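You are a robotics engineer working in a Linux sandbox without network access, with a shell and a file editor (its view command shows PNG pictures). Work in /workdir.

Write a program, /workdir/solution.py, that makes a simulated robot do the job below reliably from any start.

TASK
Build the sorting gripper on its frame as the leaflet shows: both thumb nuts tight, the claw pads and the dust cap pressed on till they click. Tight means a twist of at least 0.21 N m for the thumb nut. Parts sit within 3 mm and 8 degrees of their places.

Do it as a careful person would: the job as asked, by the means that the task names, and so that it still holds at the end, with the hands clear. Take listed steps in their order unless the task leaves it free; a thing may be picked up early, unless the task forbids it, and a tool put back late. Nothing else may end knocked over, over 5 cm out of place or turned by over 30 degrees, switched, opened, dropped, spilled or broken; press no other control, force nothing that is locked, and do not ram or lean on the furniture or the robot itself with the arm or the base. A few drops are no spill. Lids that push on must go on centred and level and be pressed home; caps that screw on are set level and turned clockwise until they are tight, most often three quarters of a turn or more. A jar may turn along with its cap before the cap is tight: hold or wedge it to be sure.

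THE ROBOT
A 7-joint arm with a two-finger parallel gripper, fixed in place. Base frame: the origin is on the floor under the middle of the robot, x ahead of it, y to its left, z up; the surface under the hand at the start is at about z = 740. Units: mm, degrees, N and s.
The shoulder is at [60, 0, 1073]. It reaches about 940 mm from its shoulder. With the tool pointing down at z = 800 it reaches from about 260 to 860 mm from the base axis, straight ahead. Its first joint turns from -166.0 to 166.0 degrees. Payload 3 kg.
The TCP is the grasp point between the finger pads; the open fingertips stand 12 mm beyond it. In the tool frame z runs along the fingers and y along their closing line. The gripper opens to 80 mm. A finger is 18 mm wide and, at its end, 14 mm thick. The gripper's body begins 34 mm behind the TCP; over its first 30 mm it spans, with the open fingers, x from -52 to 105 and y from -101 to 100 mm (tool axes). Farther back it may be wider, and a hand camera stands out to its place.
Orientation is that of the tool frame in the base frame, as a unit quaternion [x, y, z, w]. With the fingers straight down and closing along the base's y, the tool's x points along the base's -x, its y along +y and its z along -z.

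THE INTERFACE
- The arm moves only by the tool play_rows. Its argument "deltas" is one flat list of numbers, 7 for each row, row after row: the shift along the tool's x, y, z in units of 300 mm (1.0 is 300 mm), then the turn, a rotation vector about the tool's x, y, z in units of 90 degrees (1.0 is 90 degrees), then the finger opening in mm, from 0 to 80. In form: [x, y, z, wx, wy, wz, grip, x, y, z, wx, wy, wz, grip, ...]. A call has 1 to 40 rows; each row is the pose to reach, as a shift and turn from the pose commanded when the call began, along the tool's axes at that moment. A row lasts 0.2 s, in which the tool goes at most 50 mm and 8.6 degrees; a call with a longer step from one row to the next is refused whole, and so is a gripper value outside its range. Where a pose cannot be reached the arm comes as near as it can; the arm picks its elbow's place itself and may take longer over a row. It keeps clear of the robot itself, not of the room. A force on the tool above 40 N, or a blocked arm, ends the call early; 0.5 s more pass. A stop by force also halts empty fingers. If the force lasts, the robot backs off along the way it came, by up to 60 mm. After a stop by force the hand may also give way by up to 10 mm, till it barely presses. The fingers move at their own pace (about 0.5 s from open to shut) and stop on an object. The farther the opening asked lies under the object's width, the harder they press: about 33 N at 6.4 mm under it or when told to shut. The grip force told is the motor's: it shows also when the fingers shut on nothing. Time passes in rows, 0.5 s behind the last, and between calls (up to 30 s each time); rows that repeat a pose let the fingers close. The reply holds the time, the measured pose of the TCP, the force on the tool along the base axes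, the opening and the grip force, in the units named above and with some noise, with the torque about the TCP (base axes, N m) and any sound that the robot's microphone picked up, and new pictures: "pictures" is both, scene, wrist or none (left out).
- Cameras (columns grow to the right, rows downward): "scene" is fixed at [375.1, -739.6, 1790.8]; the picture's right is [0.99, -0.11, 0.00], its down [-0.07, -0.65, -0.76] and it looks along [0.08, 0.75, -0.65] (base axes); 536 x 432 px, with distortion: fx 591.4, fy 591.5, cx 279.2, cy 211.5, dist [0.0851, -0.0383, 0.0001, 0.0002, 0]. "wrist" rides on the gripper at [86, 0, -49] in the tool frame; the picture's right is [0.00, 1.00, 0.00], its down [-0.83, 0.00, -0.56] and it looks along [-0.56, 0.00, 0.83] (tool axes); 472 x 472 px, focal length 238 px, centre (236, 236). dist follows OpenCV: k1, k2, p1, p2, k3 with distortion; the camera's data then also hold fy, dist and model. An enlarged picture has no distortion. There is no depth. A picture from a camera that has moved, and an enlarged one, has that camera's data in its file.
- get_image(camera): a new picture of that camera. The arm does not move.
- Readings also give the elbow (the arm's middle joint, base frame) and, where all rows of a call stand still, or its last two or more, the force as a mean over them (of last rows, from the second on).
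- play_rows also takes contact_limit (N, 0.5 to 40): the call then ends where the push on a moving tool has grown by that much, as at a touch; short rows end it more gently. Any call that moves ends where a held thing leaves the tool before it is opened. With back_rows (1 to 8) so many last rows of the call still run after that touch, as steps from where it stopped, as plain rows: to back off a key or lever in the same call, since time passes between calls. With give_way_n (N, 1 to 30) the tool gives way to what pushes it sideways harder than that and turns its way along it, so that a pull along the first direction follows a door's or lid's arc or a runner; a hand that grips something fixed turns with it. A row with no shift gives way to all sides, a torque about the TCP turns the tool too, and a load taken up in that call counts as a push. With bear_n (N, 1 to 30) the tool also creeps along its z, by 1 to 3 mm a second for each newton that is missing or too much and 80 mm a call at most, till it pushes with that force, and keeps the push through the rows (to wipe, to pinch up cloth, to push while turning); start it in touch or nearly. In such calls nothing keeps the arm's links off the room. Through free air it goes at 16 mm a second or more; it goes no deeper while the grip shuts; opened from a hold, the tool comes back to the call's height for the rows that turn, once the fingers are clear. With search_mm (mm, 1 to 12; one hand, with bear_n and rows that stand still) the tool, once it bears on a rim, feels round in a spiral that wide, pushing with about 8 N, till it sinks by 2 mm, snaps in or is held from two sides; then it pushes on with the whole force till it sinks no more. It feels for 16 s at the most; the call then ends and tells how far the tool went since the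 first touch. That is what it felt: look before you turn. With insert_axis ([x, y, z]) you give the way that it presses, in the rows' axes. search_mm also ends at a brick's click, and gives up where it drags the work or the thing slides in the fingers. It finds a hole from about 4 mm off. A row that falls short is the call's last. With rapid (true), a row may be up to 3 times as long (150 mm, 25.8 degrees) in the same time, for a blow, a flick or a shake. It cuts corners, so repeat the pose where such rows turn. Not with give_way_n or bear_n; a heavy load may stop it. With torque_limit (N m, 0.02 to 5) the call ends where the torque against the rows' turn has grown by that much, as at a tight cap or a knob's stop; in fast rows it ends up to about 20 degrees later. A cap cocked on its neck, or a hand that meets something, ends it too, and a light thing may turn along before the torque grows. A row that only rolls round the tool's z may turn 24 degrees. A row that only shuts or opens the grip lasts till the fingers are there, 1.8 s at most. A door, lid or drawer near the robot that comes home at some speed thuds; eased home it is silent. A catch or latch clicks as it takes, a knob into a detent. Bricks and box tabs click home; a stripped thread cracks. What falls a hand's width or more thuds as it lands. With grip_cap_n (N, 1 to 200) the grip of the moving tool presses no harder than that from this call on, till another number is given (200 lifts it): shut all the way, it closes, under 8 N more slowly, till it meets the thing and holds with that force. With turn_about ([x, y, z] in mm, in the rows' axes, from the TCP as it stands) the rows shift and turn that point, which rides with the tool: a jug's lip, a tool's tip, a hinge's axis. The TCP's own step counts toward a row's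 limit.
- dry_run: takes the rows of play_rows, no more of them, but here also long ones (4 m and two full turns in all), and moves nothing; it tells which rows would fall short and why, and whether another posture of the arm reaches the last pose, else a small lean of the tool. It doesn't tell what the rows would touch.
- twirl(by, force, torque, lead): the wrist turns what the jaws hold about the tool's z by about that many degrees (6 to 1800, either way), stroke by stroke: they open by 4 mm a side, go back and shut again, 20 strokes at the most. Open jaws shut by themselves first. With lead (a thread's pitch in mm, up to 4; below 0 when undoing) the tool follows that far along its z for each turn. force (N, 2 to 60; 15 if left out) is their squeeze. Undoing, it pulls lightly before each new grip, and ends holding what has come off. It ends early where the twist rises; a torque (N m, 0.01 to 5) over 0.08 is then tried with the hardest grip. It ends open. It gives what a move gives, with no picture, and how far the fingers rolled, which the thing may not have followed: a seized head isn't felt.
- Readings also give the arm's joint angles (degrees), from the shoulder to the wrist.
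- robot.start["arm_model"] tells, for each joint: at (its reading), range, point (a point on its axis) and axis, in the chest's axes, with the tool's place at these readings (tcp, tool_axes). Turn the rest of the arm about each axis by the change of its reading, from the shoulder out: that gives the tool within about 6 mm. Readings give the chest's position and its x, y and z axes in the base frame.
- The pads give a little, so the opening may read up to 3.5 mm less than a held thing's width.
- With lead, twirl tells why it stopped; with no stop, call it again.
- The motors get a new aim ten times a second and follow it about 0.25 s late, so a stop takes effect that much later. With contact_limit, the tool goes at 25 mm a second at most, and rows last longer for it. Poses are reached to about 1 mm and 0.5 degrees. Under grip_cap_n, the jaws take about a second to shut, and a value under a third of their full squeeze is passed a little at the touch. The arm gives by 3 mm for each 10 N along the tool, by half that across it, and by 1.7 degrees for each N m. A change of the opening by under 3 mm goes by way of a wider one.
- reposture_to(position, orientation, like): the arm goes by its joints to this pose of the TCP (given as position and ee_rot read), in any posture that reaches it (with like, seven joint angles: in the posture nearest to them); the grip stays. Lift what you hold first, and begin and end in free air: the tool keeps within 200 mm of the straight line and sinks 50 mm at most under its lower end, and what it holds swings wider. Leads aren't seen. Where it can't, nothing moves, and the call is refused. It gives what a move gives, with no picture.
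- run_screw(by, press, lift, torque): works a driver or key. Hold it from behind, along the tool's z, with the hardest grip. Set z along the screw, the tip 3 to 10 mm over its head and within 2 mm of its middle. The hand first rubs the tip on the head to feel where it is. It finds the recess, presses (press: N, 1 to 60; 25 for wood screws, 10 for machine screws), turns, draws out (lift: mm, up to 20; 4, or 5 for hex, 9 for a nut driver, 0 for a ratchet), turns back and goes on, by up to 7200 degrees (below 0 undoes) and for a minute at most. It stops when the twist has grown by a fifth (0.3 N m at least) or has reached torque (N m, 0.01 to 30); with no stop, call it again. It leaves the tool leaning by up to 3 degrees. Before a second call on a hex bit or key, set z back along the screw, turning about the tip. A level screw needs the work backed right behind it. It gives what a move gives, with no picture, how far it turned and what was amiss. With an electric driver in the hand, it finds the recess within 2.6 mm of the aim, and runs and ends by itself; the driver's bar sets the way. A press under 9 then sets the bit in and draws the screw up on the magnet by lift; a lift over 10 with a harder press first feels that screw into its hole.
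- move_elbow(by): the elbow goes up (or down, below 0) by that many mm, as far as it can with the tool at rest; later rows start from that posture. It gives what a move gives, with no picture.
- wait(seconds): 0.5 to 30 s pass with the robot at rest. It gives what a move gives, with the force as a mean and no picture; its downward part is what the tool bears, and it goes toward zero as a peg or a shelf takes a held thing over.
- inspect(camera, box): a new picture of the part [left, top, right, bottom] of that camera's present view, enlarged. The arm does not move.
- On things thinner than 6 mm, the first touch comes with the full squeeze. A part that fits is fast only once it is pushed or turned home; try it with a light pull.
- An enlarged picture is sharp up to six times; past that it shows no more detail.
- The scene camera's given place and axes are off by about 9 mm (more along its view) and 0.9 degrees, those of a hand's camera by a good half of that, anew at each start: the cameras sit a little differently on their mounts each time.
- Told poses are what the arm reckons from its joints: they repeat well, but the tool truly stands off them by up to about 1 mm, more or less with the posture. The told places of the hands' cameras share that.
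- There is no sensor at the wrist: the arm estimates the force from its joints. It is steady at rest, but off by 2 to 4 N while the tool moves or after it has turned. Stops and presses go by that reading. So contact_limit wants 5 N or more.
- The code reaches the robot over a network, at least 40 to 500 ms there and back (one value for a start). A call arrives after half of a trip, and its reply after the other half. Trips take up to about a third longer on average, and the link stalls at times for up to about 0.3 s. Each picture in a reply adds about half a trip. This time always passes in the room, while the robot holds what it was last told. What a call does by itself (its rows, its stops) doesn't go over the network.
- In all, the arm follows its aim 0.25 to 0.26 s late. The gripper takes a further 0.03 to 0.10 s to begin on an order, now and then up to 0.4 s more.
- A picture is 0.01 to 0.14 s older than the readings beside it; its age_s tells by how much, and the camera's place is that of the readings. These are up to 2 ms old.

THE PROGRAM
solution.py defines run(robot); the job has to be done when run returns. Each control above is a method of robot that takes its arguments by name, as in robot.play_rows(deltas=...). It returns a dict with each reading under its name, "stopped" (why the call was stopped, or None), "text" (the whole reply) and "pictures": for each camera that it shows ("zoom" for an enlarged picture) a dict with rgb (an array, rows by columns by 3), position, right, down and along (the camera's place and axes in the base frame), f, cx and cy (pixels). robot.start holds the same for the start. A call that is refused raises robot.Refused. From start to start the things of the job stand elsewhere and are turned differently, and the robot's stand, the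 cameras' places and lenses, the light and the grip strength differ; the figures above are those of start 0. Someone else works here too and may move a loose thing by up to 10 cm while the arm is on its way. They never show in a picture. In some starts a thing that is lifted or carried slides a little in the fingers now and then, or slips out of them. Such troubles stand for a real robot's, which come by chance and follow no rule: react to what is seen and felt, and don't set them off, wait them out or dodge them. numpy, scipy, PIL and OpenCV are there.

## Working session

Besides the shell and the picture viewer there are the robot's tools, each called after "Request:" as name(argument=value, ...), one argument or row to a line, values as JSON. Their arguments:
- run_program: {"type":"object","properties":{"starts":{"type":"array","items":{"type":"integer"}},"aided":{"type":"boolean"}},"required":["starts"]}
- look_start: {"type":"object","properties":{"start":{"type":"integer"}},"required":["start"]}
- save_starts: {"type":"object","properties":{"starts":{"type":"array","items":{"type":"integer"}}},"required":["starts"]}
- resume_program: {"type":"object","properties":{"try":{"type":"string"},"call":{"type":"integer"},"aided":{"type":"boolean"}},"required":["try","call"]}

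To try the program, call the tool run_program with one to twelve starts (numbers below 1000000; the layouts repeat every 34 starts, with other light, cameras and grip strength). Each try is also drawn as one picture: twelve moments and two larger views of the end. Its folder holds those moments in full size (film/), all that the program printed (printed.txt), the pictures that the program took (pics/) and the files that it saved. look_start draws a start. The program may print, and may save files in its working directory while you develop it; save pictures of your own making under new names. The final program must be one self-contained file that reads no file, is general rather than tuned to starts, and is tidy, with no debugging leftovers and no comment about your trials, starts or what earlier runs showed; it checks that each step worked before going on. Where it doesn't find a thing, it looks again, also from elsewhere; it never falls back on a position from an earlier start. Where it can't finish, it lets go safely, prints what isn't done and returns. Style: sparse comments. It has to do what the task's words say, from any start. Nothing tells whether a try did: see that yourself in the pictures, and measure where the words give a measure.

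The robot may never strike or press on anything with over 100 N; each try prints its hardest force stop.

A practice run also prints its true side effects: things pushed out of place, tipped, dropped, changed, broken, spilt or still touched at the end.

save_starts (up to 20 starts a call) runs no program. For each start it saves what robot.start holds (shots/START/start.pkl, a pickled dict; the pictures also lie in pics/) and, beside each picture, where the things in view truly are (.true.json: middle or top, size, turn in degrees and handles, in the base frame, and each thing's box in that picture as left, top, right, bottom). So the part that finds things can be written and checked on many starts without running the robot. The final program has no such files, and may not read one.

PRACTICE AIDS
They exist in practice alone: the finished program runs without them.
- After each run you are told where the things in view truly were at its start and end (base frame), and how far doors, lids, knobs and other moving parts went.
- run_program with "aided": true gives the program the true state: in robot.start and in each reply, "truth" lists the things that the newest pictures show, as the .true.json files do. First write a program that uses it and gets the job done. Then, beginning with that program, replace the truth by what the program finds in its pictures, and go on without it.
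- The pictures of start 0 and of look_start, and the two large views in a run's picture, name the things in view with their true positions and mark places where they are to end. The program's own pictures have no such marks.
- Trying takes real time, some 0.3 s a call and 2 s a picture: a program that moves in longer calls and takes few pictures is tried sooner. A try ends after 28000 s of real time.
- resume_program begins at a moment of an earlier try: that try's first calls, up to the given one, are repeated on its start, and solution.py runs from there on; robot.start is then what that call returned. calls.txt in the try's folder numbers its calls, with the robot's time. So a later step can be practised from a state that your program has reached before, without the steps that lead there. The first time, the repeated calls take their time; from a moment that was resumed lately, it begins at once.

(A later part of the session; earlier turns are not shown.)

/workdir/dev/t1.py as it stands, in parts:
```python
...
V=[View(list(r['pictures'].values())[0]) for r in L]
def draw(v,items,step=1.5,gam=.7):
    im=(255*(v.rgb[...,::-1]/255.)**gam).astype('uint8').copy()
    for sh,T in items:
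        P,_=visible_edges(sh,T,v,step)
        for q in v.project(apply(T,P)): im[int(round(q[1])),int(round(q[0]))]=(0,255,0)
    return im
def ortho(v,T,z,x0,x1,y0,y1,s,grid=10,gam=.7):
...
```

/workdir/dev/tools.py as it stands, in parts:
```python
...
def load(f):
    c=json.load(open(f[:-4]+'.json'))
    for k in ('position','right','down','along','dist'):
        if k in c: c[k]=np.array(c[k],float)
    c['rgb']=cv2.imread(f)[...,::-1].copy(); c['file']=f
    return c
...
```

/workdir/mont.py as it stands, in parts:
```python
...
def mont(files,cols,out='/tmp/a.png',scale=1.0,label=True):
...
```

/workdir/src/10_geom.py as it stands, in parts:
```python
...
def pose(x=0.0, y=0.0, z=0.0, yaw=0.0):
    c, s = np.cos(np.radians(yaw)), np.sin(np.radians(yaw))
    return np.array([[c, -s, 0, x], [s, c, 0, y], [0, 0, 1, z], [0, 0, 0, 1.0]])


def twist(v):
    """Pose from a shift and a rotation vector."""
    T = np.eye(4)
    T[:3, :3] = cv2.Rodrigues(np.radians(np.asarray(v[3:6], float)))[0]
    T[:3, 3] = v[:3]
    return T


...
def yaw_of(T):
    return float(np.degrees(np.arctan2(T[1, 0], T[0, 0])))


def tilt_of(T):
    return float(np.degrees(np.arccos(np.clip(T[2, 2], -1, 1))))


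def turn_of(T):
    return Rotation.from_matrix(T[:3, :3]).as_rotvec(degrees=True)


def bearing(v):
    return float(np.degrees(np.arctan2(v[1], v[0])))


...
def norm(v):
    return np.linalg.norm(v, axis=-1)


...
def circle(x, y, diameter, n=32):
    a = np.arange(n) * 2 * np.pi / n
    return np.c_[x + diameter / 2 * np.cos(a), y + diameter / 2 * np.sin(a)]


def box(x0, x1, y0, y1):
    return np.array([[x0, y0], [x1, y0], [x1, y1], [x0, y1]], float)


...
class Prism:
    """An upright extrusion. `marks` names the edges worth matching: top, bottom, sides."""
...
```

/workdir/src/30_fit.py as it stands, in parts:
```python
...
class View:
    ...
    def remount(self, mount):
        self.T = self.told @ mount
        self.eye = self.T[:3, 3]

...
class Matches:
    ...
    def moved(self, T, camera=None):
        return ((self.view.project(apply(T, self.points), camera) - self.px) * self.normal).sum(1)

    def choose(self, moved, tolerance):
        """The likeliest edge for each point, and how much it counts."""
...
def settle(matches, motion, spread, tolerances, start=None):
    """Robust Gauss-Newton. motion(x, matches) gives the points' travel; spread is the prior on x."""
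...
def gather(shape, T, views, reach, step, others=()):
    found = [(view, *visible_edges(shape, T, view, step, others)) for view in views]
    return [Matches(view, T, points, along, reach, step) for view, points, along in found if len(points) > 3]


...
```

View /tmp/a.png

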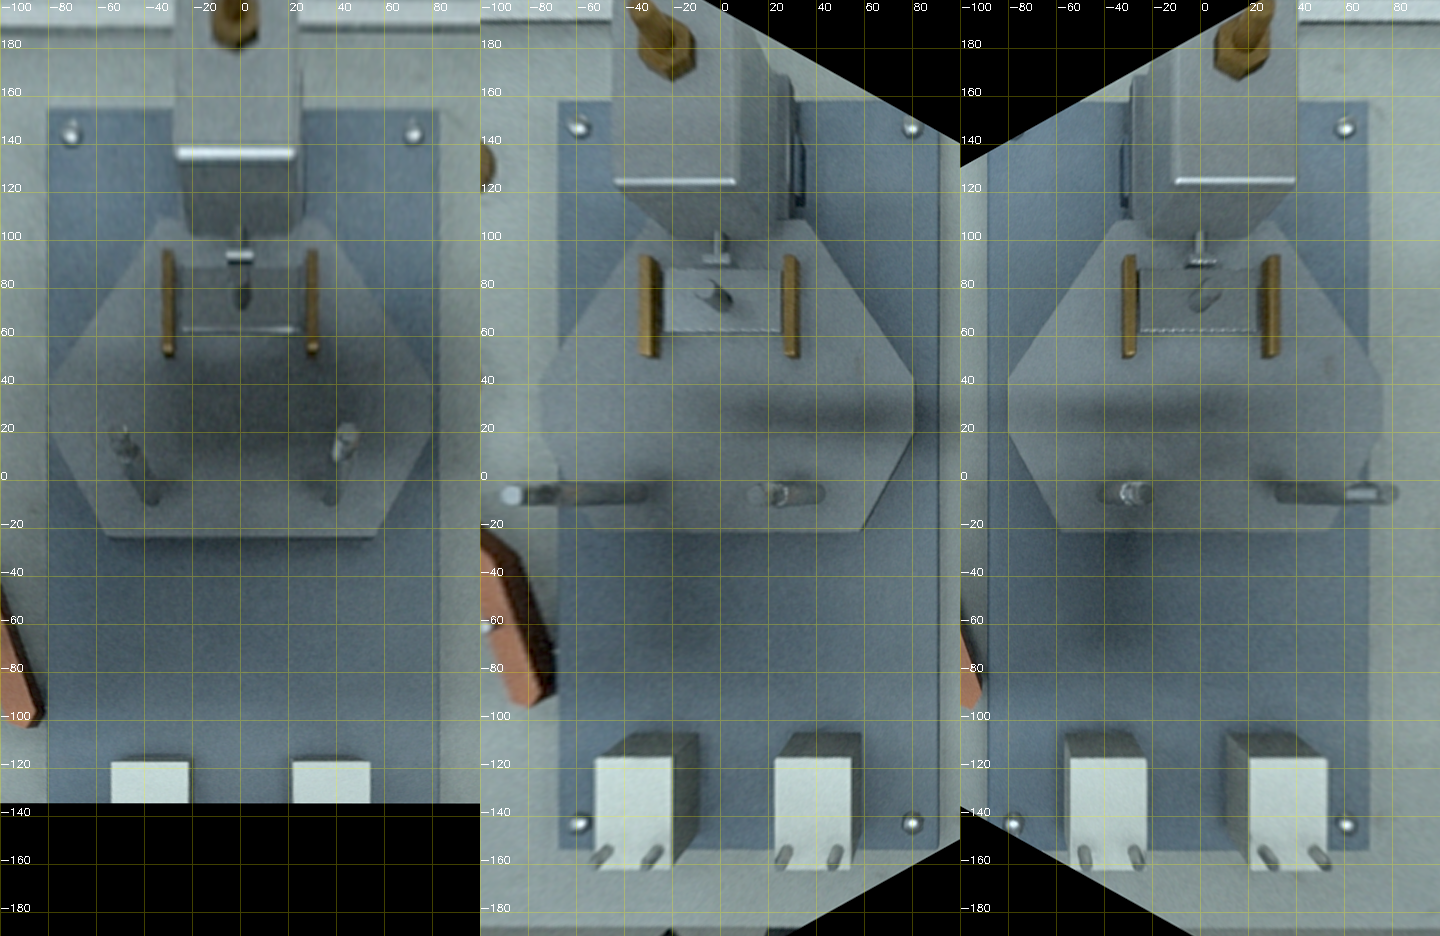

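```bash
cd /workdir; cat > dev/t2.py <<'E'
__name__='x';exec(open('dev/t1.py').read())
def anchors(sh,P):
    A=[];B=[];Z=[]
    for p in sh:
        for o in [p.outline,*p.holes]:
            A.append(o);B.append(np.roll(o,-1,0));Z.append(np.tile([p.z0,p.z1],(len(o),1)))
    A,B,Z=map(np.vstack,(A,B,Z))
    if P is None: return A,B,Z
    d=B-A;t=np.clip(((P[:,None,:2]-A)*d).sum(-1)/((d*d).sum(-1)+1e-12),0,1)
    e=norm(P[:,None,:2]-A-t[...,None]*d)+np.maximum(0,Z[:,0]-P[:,2:])+np.maximum(0,P[:,2:]-Z[:,1])
    i=e.argmin(1);return i,t[np.arange(len(P)),i],(P[:,2]-Z[i,0])/(Z[i,1]-Z[i,0])
def measure(make,par,T,views,M,tsp,msp,reaches,step=2,psp={},dflt=3,perview=None):
    names=list(par);p0=np.array([par[k] for k in names],float)
    ng=0 if perview is None else max(perview)+1
    spread=np.r_[tsp,msp,[psp.get(k,dflt) for k in names],[.25]*3*ng];x=np.zeros(len(spread));n=len(names)
    cache={}
    def geo(v):
        k=v[12:12+n].tobytes()
        if k not in cache: cache[k]=anchors(make(**dict(zip(names,p0+v[12:12+n]))),None)
        return cache[k]
    def motion(v,m):
        A,B,Z=geo(v);i,t,h=m.anc
        m.points=np.c_[A[i]+(B[i]-A[i])*t[:,None],Z[i,0]+(Z[i,1]-Z[i,0])*h]
        C=m.view.told@M@twist(v[6:12])
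        if ng: g=perview[views.index(m.view)];C[:3,3]+=v[12+n+3*g:15+n+3*g]
        return m.moved(T@twist(v),C)
    for reach in reaches:
        sh=make(**dict(zip(names,p0+x[12:12+n])))
        ms=gather(sh,T@twist(x),views,reach,step)
        for m in ms:m.anc=anchors(sh,m.points)
        x=settle(ms,motion,spread,np.geomspace(reach/2,reach/6,4),x)
        for k,v in enumerate(views):
            v.remount(M@twist(x[6:12]))
            if ng: g=perview[k];v.T[:3,3]+=x[12+n+3*g:15+n+3*g]
        print(reach,np.concatenate([m.choose(motion(x,m),.4)[1] for m in ms]).mean())
    par=dict(zip(names,(p0+x[12:12+n]).round(2).tolist()));print(par)
    T=T@twist(x);M=M@twist(x[6:12]);print(T[:3,3],yaw_of(T),tilt_of(T),M[:3,3],turn_of(M))
    if ng:print(x[12+n:].reshape(-1,3))
    return par,T,M
E
cat > dev/t3.py <<'E'
exec(open('dev/t2.py').read())
T,M=pickle.load(open('dev/cal0.pkl','rb'))
for v in V:v.remount(M)
T=T@pose(-1,-6)
def mir(h): h=np.array(h,float);return np.vstack([h,h[::-1]*[-1,1]])
def make(bx,by0,by1,bz,ox0,oy0,ox1,oy1,oy2,ox3,oy3,oz,wx0,wx1,wy0,wy1,wz,rx0,rx1,ry0,ry1,rz,px,pd,pz,td,tz,sy,sd,sz,sx,sy0,sy1,slz,ny,nd,nz,hd,hz,cz,cx,cy0,cy1,gx0,gx1,gy,gd,gz):
    s=[Prism(box(-bx,bx,by0,by1),0,bz),Prism(mir([(ox0,oy0),(ox1,oy1),(ox1,oy2),(ox3,oy3)]),oz-6,oz,marks='t'),
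       Prism(circle(0,sy,sd),slz,sz-1.5,marks='s'),Prism(circle(0,sy,sd-2),sz-1.5,sz,marks='t'),Prism(box(-sx,sx,sy0,sy1),oz,slz,marks='t'),
       Prism(circle(0,ny,nd),hz,nz-2,marks='s'),Prism(circle(0,ny,nd-2.5),nz-2,nz,marks='t'),Prism(circle(0,0,hd,6)[:,::-1]+[0,ny],cz,hz),Prism(box(-cx,cx,cy0,cy1),oz,cz,marks='')]
    for k in (1,-1):
        s+=[Prism(box(k*wx0,k*wx1,wy0,wy1),bz,wz,marks='ts'),Prism(box(k*rx0,k*rx1,ry0,ry1),oz,rz),Prism(circle(k*px,0,pd),oz,pz,marks='s'),Prism(circle(k*px,0,td),pz,tz,marks='t')]
        for g in (gx0,gx1): s+=[Prism(circle(k*g,gy,gd),wz,gz-1,marks='s'),Prism(circle(k*g,gy,gd-2),gz-1,gz,marks='t')]
    return s
par=dict(bx=90,by0=-174,by1=186,bz=6,ox0=59,oy0=-18,ox1=80,oy1=26,oy2=50,ox3=37,oy3=118,oz=24,wx0=22,wx1=54,wy0=-156,wy1=-110,wz=30,rx0=28.5,rx1=33.5,ry0=58,ry1=102,rz=30,px=38,pd=10,pz=62,td=7,tz=76,sy=83,sd=10,sz=38,sx=26,sy0=70,sy1=97,slz=26,ny=152,nd=11,nz=80,hd=21,hz=67,cz=62,cx=22,cy0=112,cy1=178,gx0=27,gx1=49,gy=-149,gd=6,gz=38)
pv=np.cumsum([v.f<240 for v in V[:40]])-1
par,T,M=measure(make,par,T,V[:40],M,[5,5,.01,0,0,2],[3,3,3,1,1,1],(6,4,3,2),step=3)
pickle.dump((T,M,par),open('dev/cal1.pkl','wb'))
mont([draw(V[i],[(make(**par),T)],1) for i in (4,5,6,7,9,10,11,22,28,31,37,38)],4)
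E
time python3 dev/t3.py
```

```text
6 0.6322766394356718
4 0.7020486218797667
3 0.7118861941432495
2 0.7426032582841264
{'bx': 95.17, 'by0': -177.94, 'by1': 195.13, 'bz': 6.21, 'ox0': 59.78, 'oy0': -17.78, 'ox1': 84.78, 'oy1': 27.94, 'oy2': 52.1, 'ox3': 35.78, 'oy3': 123.75, 'oz': 25.26, 'wx0': 22.94, 'wx1': 57.13, 'wy0': -157.45, 'wy1': -117.96, 'wz': 28.11, 'rx0': 29.17, 'rx1': 33.64, 'ry0': 60.52, 'ry1': 103.66, 'rz': 33.14, 'px': 39.99, 'pd': 9.87, 'pz': 62.07, 'td': 6.07, 'tz': 78.47, 'sy': 85.05, 'sd': 10.0, 'sz': 41.64, 'sx': 25.83, 'sy0': 72.12, 'sy1': 99.69, 'slz': 28.45, 'ny': 162.05, 'nd': 9.31, 'nz': 80.83, 'hd': 20.79, 'hz': 65.47, 'cz': 60.81, 'cx': 22.0, 'cy0': 112.0, 'cy1': 178.0, 'gx0': 28.12, 'gx1': 52.93, 'gy': -156.53, 'gd': 1.6, 'gz': 38.72}
[428.32 355.91 740.  ] -44.935170660762076 0.0 [ -1.21  -4.54 -13.69] [-0.15  0.26  0.4 ]
real	0m14.201s
user	0m14.733s
sys	0m1.069s
```

View /tmp/a.png

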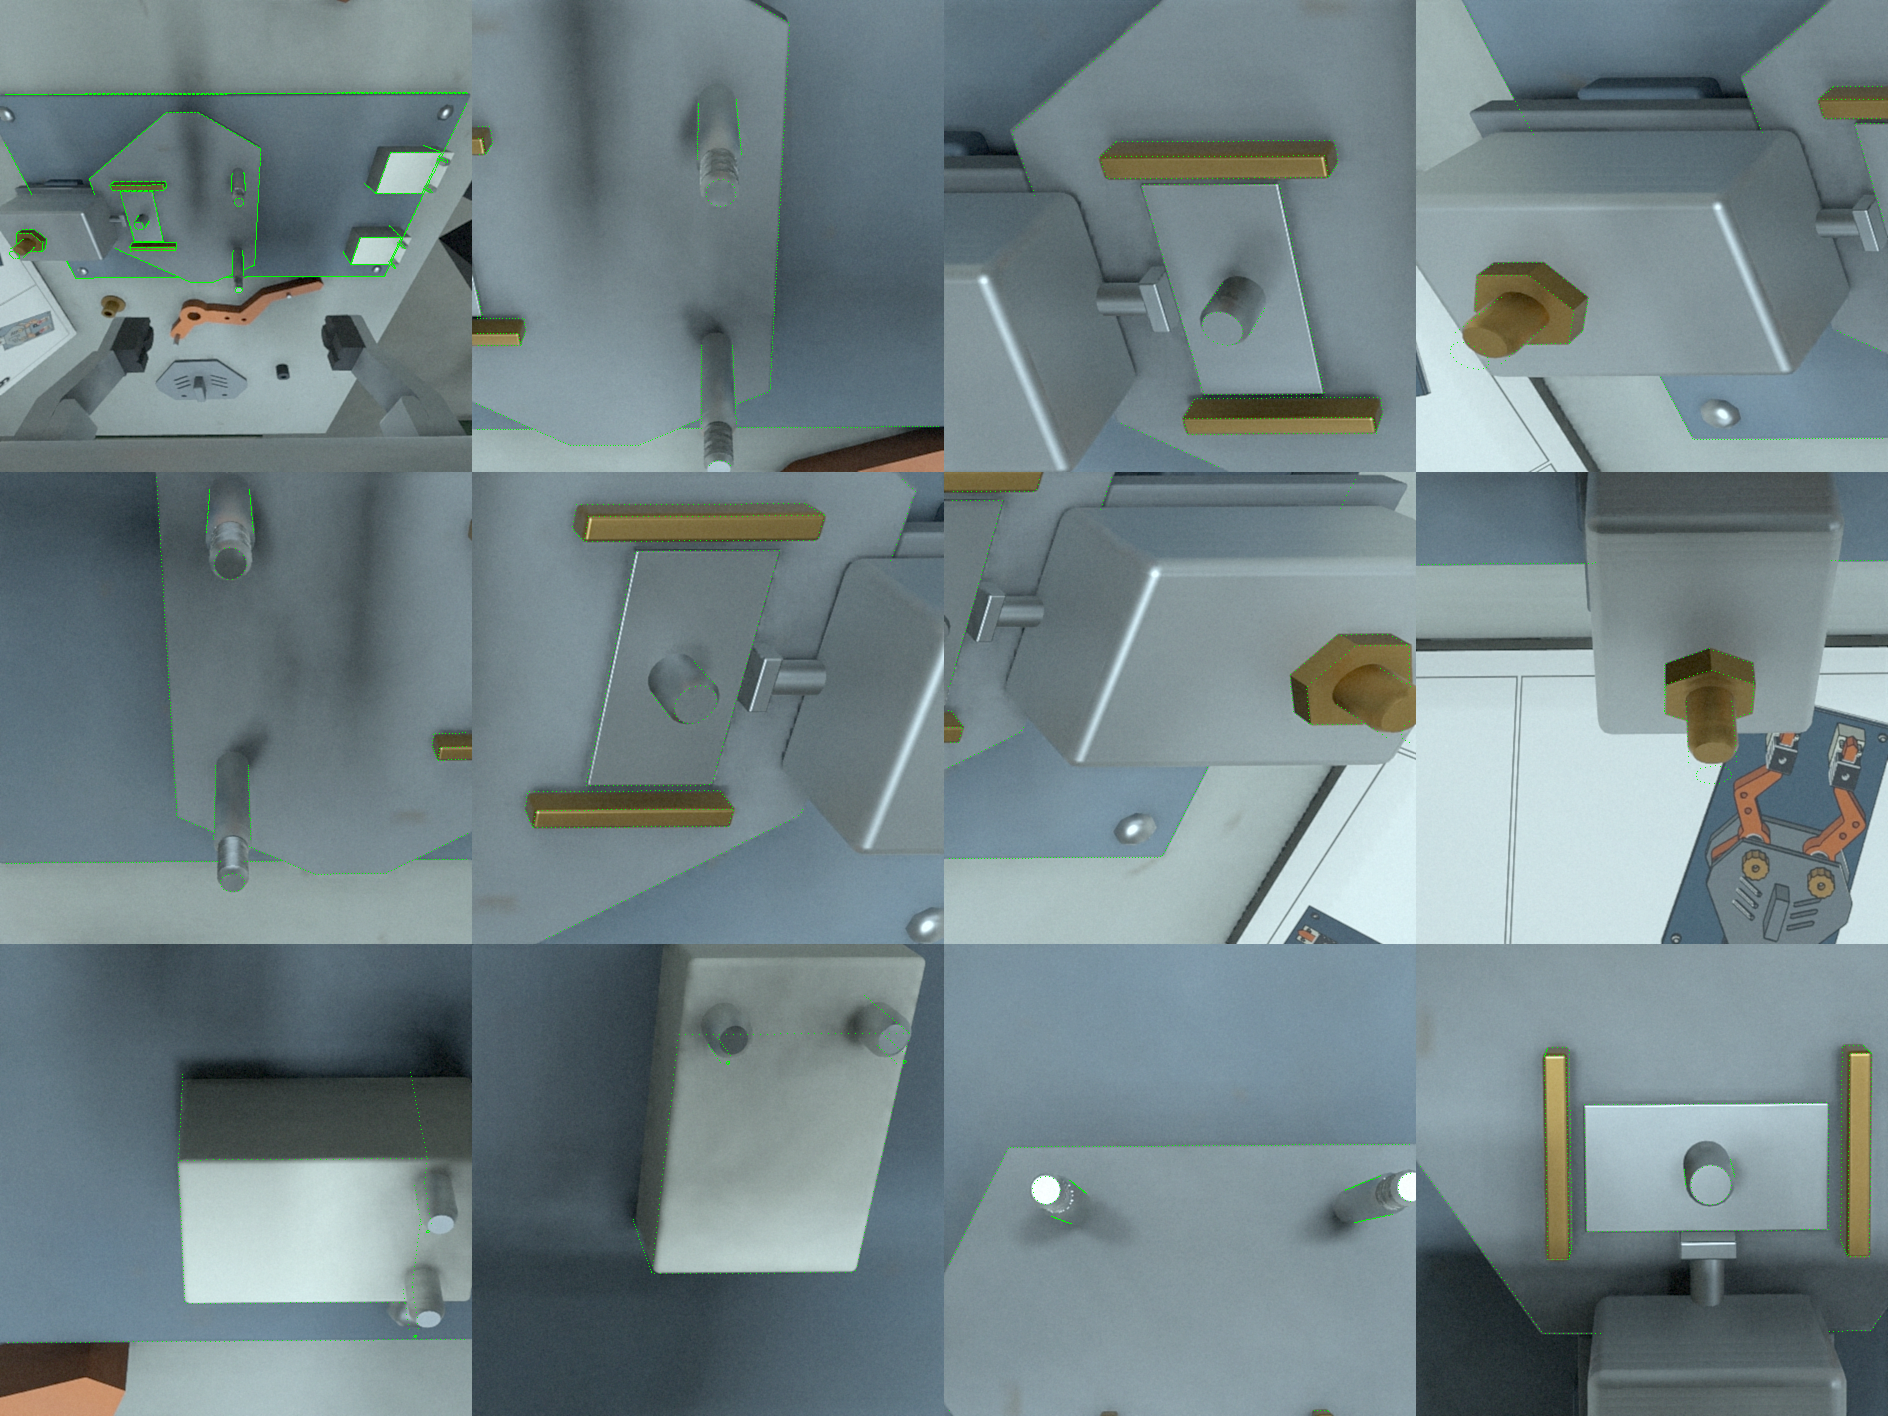

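```bash
cd /workdir; python3 - <<'E'
s=open('dev/t3.py').read()
s=s.replace("pv=np.cumsum","T,M,par=pickle.load(open('dev/cal1.pkl','rb'))\nfor v in V:v.remount(M)\npar.update(wy0=-168,gx0=28.5,gx1=51.5,gy=-160,gd=6,gz=36,nz=77,nd=10.5)\npv=np.cumsum").replace("(6,4,3,2),step=3","(4,3,2,1.5),step=2,perview=pv").replace("open('dev/cal1.pkl','wb')","open('dev/cal2.pkl','wb')")
s=s[:s.index('mont([')]+'''
for v in V[40:]:v.remount(M)
ims=[draw(V[i],[(make(**par),T)],1) for i in (7,28,31)]
ims+=[ortho(V[i],pose(*P),z,-50,50,-120,120,4.7,10) for i,P,z in ((41,(320,461,740,-25),14),(45,(320,461,740,-25),14),(47,(579,245,740,-57),14))]
mont(ims[3:]+[np.vstack(ims[:2])],4)
mont([ortho(V[i],pose(219,660,740,-133),6,-90,90,-80,80,4.7,10) for i in (53,57)],2,'/tmp/b.png')
'''
open('dev/t3b.py','w').write(s)
E
python3 dev/t3b.py
```

```text
4 0.7609681212543089
3 0.7696798928479937
2 0.7986668355279997
1.5 0.7961912432422051
{'bx': 95.35, 'by0': -178.21, 'by1': 195.4, 'bz': 3.44, 'ox0': 59.81, 'oy0': -17.77, 'ox1': 84.83, 'oy1': 27.99, 'oy2': 52.18, 'ox3': 35.74, 'oy3': 123.87, 'oz': 22.69, 'wx0': 22.96, 'wx1': 57.11, 'wy0': -167.96, 'wy1': -117.93, 'wz': 25.77, 'rx0': 29.18, 'rx1': 33.67, 'ry0': 60.55, 'ry1': 103.74, 'rz': 30.56, 'px': 40.01, 'pd': 9.89, 'pz': 62.08, 'td': 6.04, 'tz': 76.02, 'sy': 85.11, 'sd': 9.98, 'sz': 39.07, 'sx': 25.84, 'sy0': 72.18, 'sy1': 99.74, 'slz': 25.87, 'ny': 162.24, 'nd': 10.04, 'nz': 73.94, 'hd': 20.84, 'hz': 62.89, 'cz': 58.23, 'cx': 22.0, 'cy0': 112.0, 'cy1': 178.0, 'gx0': 28.77, 'gx1': 51.24, 'gy': -158.96, 'gd': 5.89, 'gz': 34.37}
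[428.2  355.84 740.  ] -44.89177233970364 0.0 [ -1.25  -5.61 -11.71] [-0.09  0.28  0.37]
[[-0.05  0.04  0.02]
 [-0.19 -0.24 -0.01]
 [-0.31 -0.1  -0.07]
 [-0.07  0.03 -0.33]
 [-0.15  0.23 -0.07]
 [-0.09 -0.15 -0.15]
 [ 0.12 -0.16  0.07]
 [ 0.02 -0.26  0.1 ]
 [ 0.16 -0.17  0.18]
 [-0.11 -0.09 -0.02]
 [ 0.66  0.87 -0.32]]
```

View /tmp/a.png

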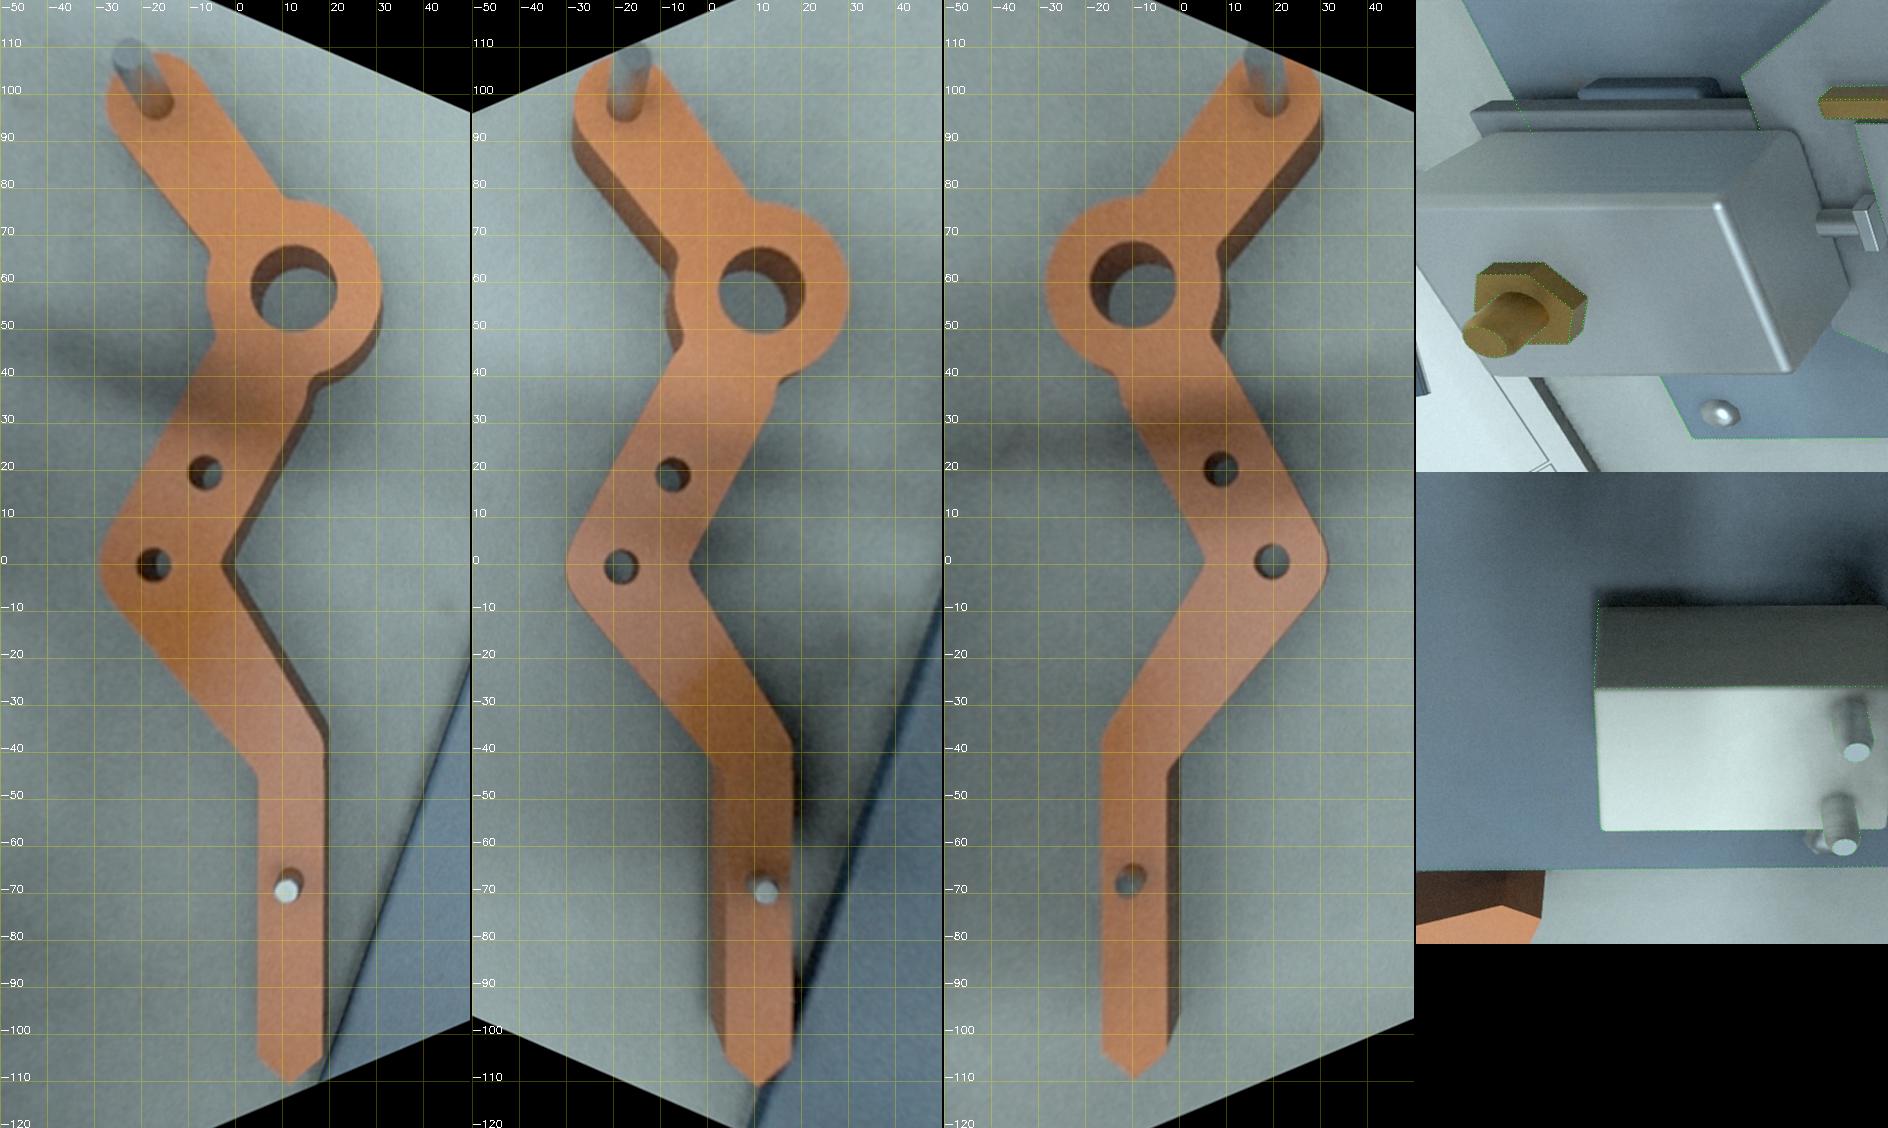

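View /tmp/b.png

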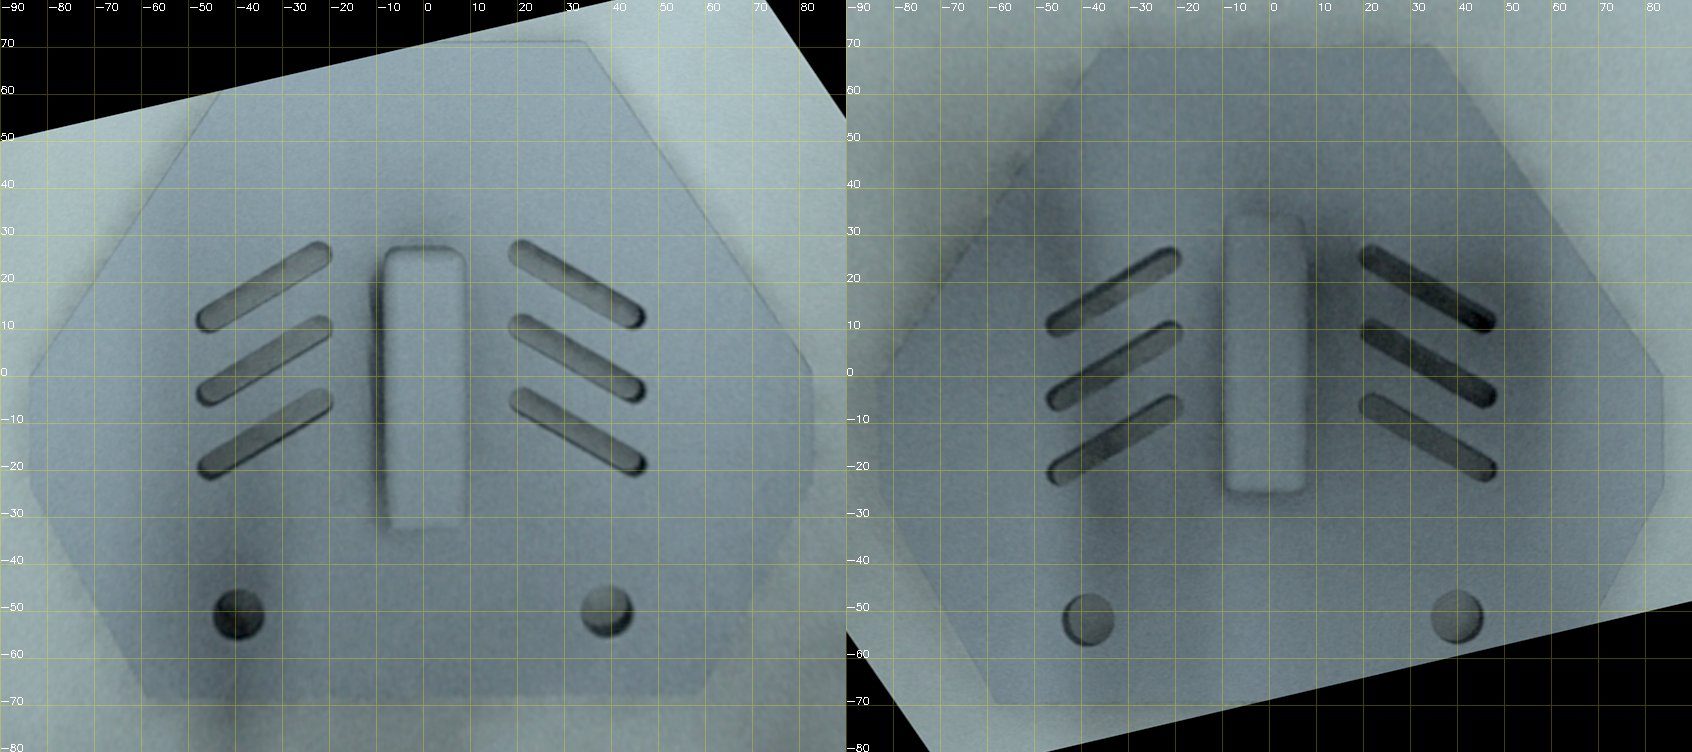

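```bash
cd /workdir; cat > dev/t4.py <<'E'
exec(open('dev/t2.py').read())
T,M,_=pickle.load(open('dev/cal1.pkl','rb'))
for v in V:v.remount(M)
def mir(h): h=np.array(h,float);return np.vstack([h,h[::-1]*[-1,1]])
def arc(x,y,r,a0,a1,n): a=np.radians(np.linspace(a0,a1,n));return np.c_[x+r*np.cos(a),y+r*np.sin(a)]
def slot(a,b,w):
    t=bearing(np.subtract(b,a));return np.vstack([arc(*b,w/2,t-90,t+90,9),arc(*a,w/2,t+90,t+270,9)])
ims=[]
def go(name,make,par,T,idx,reaches=(4,3,2,1),**k):
    print('==',name)
    vs=[V[i] for i in idx]
    par,T,_=measure(make,par,T,vs,M,[5,5,5,0,0,3],[0]*6,reaches,step=1,perview=list(range(len(vs))),**k)
    ims.extend(draw(v,[(make(**par),T)],.7) for v in vs[:1])
for sgn,T0,idx in ((1,pose(579,245,740,-57)@pose(-11.5,60.5),(47,49,51)),(-1,pose(320,461,740,-25)@pose(11.5,60.5),(41,43,45))):
  def claw(h,hd,R,tx,ty,tr,kx,ky,kr,ix,iy,w,ay,by,cy,ey,sd,mx,my,pd,pz,qy,qd,qz,a1,a2,a3,a4):
    o=np.vstack([arc(0,0,R,a1,a2,12),[(ix,iy),(-w,ay),(-w,cy),(0,ey),(w,cy),(w,by)],arc(kx,ky,kr,-43,26.6,5),arc(0,0,R,a3,a4,4),arc(tx,ty,tr,-36.9,143.1,11)])
    f=np.array([sgn,1])
    return [Prism(o*f,0,h,[circle(0,0,hd),circle(kx,ky,sd)*f,circle(mx,my,sd)*f]),Prism(circle(tx,ty,pd)*f,h,pz-2,marks='s'),Prism(circle(tx,ty,pd-2.4)*f,pz-2,pz,marks='t'),Prism(circle(0,qy,qd),h,qz-1,marks='s'),Prism(circle(0,qy,qd-1.5),qz-1,qz,marks='t')]
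  go('claw',claw,dict(h=12,hd=19,R=19,tx=30,ty=40,tr=11,kx=30,ky=-60,kr=12,ix=16,iy=-60,w=7,ay=-97,by=-103,cy=-165,ey=-172,sd=8,mx=19.5,my=-40,pd=8,pz=30,qy=-130,qd=6,qz=18,a1=88,a2=257,a3=-24,a4=18),T0,idx)
def cover(h,hd,px,sx0,sy0,sx1,sy1,sp,sw,gx,gy0,gy1,gz,e):
    H=[circle(k*px,0,hd) for k in (1,-1)]+[slot((k*sx0,sy0+j*sp),(k*sx1,sy1+j*sp),sw) for k in (1,-1) for j in range(3)]
    return [Prism(mir([(60,-18),(85,28),(85,52),(36,124)])*(1+e/100),0,h,H),Prism(box(-gx,gx,gy0,gy1),h,gz)]
go('cover',cover,dict(h=4,hd=11.5,px=40,sx0=22,sy0=46,sx1=46,sy1=32,sp=16,sw=5,gx=8,gy0=28,gy1=80,gz=28,e=0),pose(219,660,740,-133)@pose(0,-53),(53,55,57))
def yoke(a,b,h,hd,px,pd,pz):
    return [Prism(box(-a,a,-b,b),0,h,[circle(0,0,hd)])]+[q for k in (1,-1) for q in (Prism(circle(k*px,0,pd),h,pz-2,marks='s'),Prism(circle(k*px,0,pd-2.4),pz-2,pz,marks='t'))]
go('yoke',yoke,dict(a=28,b=12,h=13,hd=11,px=18,pd=8,pz=30),pose(647,166,740,-94),(59,61,63))
go('link',lambda a,w,h,px,hd:[Prism(slot((-a,0),(a,0),w),0,h,[circle(k*px,0,hd) for k in (1,-1)])],dict(a=34.4,w=18,h=10,px=34.4,hd=9.5),pose(589,24,740,70),(65,67,69))
go('cap',lambda d,h:[Prism(circle(0,0,d),0,h)],dict(d=19,h=17),pose(647,-115,740),(71,73))
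go('pad',lambda a,b,h,hd,c,u:[Prism(box(-a,a,-b,b),u,h,[circle(0,0,hd)],marks='ts'),Prism(box(c,a,-b,b),0,u,marks='bs'),Prism(box(-a,-c,-b,b),0,u,marks='bs')],dict(a=14.3,b=18,h=19,hd=7,c=7.5,u=12),pose(721,-112,740,-127),(75,77,79))
def nut(R,r,h,z0,hd,cd):
    o=circle(0,0,2,36)*np.array([R,r,r]*12)[:,None]
    return [Prism(o,z0,h,[circle(0,0,hd)]),Prism(circle(0,0,cd),0,z0,marks='bs')]
go('nut',nut,dict(R=16,r=14.3,h=16,z0=4,hd=10,cd=20),pose(458,143,740,-107),(81,83))
go('bush',lambda D,t,d,h,hd:[Prism(circle(0,0,D),0,t),Prism(circle(0,0,d),t,h,[circle(0,0,hd)])],dict(D=32,t=3,d=18,h=18,hd=11),pose(706,346,740),(85,87))
go('spacer',lambda d,h,hd:[Prism(circle(0,0,d),0,h,[circle(0,0,hd)])],dict(d=23,h=17,hd=11),pose(147,527,740),(89,91))
ims+=[V[i].rgb[...,::-1] for i in (77,83)]
mont(ims,4)
E
python3 dev/t4.py | grep -v '^[432] ' | grep -v '^ *\[[-\[ ]'
```

```text
== claw
1 0.8705062800670557
{'h': 12.53, 'hd': 18.51, 'R': 19.0, 'tx': 29.8, 'ty': 39.77, 'tr': 10.84, 'kx': 29.82, 'ky': -59.71, 'kr': 12.03, 'ix': 15.78, 'iy': -59.47, 'w': 7.04, 'ay': -97.39, 'by': -104.87, 'cy': -164.98, 'ey': -171.29, 'sd': 7.31, 'mx': 18.89, 'my': -39.78, 'pd': 7.9, 'pz': 28.79, 'qy': -127.45, 'qd': 6.0, 'qz': 17.58, 'a1': 85.41, 'a2': 251.63, 'a3': -30.14, 'a4': 22.41}
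[623.71 286.28 741.6 ] -56.9765235800113 0.0 [ -1.21  -4.54 -13.69] [-0.15  0.26  0.4 ]
== claw
1 0.8711177764388228
{'h': 12.53, 'hd': 18.54, 'R': 19.13, 'tx': 29.83, 'ty': 39.81, 'tr': 10.89, 'kx': 29.95, 'ky': -59.81, 'kr': 12.02, 'ix': 15.88, 'iy': -59.71, 'w': 7.18, 'ay': -97.76, 'by': -105.4, 'cy': -165.36, 'ey': -172.47, 'sd': 7.27, 'mx': 18.94, 'my': -39.93, 'pd': 7.89, 'pz': 28.74, 'qy': -128.09, 'qd': 6.21, 'qz': 17.62, 'a1': 86.11, 'a2': 251.38, 'a3': -30.28, 'a4': 22.4}
[356.18 509.6  741.2 ] -25.353276322205897 0.0 [ -1.21  -4.54 -13.69] [-0.15  0.26  0.4 ]
== cover
1 0.7267299012331024
{'h': 6.61, 'hd': 11.38, 'px': 39.96, 'sx0': 22.04, 'sy0': 45.97, 'sx1': 45.8, 'sy1': 32.12, 'sp': 16.0, 'sw': 5.94, 'gx': 7.54, 'gy0': 27.62, 'gy1': 79.2, 'gz': 24.82, 'e': 0.29}
[180.82 695.2  738.41] -132.53943744428528 0.0 [ -1.21  -4.54 -13.69] [-0.15  0.26  0.4 ]
== yoke
1 0.8068312623300351
{'a': 27.89, 'b': 11.97, 'h': 13.5, 'hd': 11.26, 'px': 18.0, 'pd': 8.07, 'pz': 29.81}
[647.81 164.6  739.95] -93.80545801750861 0.0 [ -1.21  -4.54 -13.69] [-0.15  0.26  0.4 ]
== link
1 0.8039691636221484
{'a': 34.23, 'w': 17.98, 'h': 9.04, 'px': 34.34, 'hd': 9.34}
[589.09  22.87 740.43] 70.34136867767187 0.0 [ -1.21  -4.54 -13.69] [-0.15  0.26  0.4 ]
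== cap
1 0.864378962242142
{'d': 18.94, 'h': 15.84}
== pad
1 0.7905102612228708
{'a': 14.61, 'b': 17.83, 'h': 18.53, 'hd': 7.1, 'c': 7.58, 'u': 12.05}
== nut
1 0.8069902578876651
{'R': 15.88, 'r': 14.17, 'h': 15.56, 'z0': 4.42, 'hd': 9.38, 'cd': 20.0}
[458.2  141.72 739.97] -107.3759033138987 0.0 [ -1.21  -4.54 -13.69] [-0.15  0.26  0.4 ]
== bush
1 0.8232419493208789
{'D': 31.98, 't': 0.04, 'd': 18.09, 'h': 14.65, 'hd': 10.84}
[706.24 345.08 742.6 ] 0.4504135129255149 0.0 [ -1.21  -4.54 -13.69] [-0.15  0.26  0.4 ]
== spacer
1 0.9225186291510713
{'d': 22.9, 'h': 17.19, 'hd': 10.77}
[146.68 525.94 739.91] 1.446501784798897 0.0 [ -1.21  -4.54 -13.69] [-0.15  0.26  0.4 ]
```

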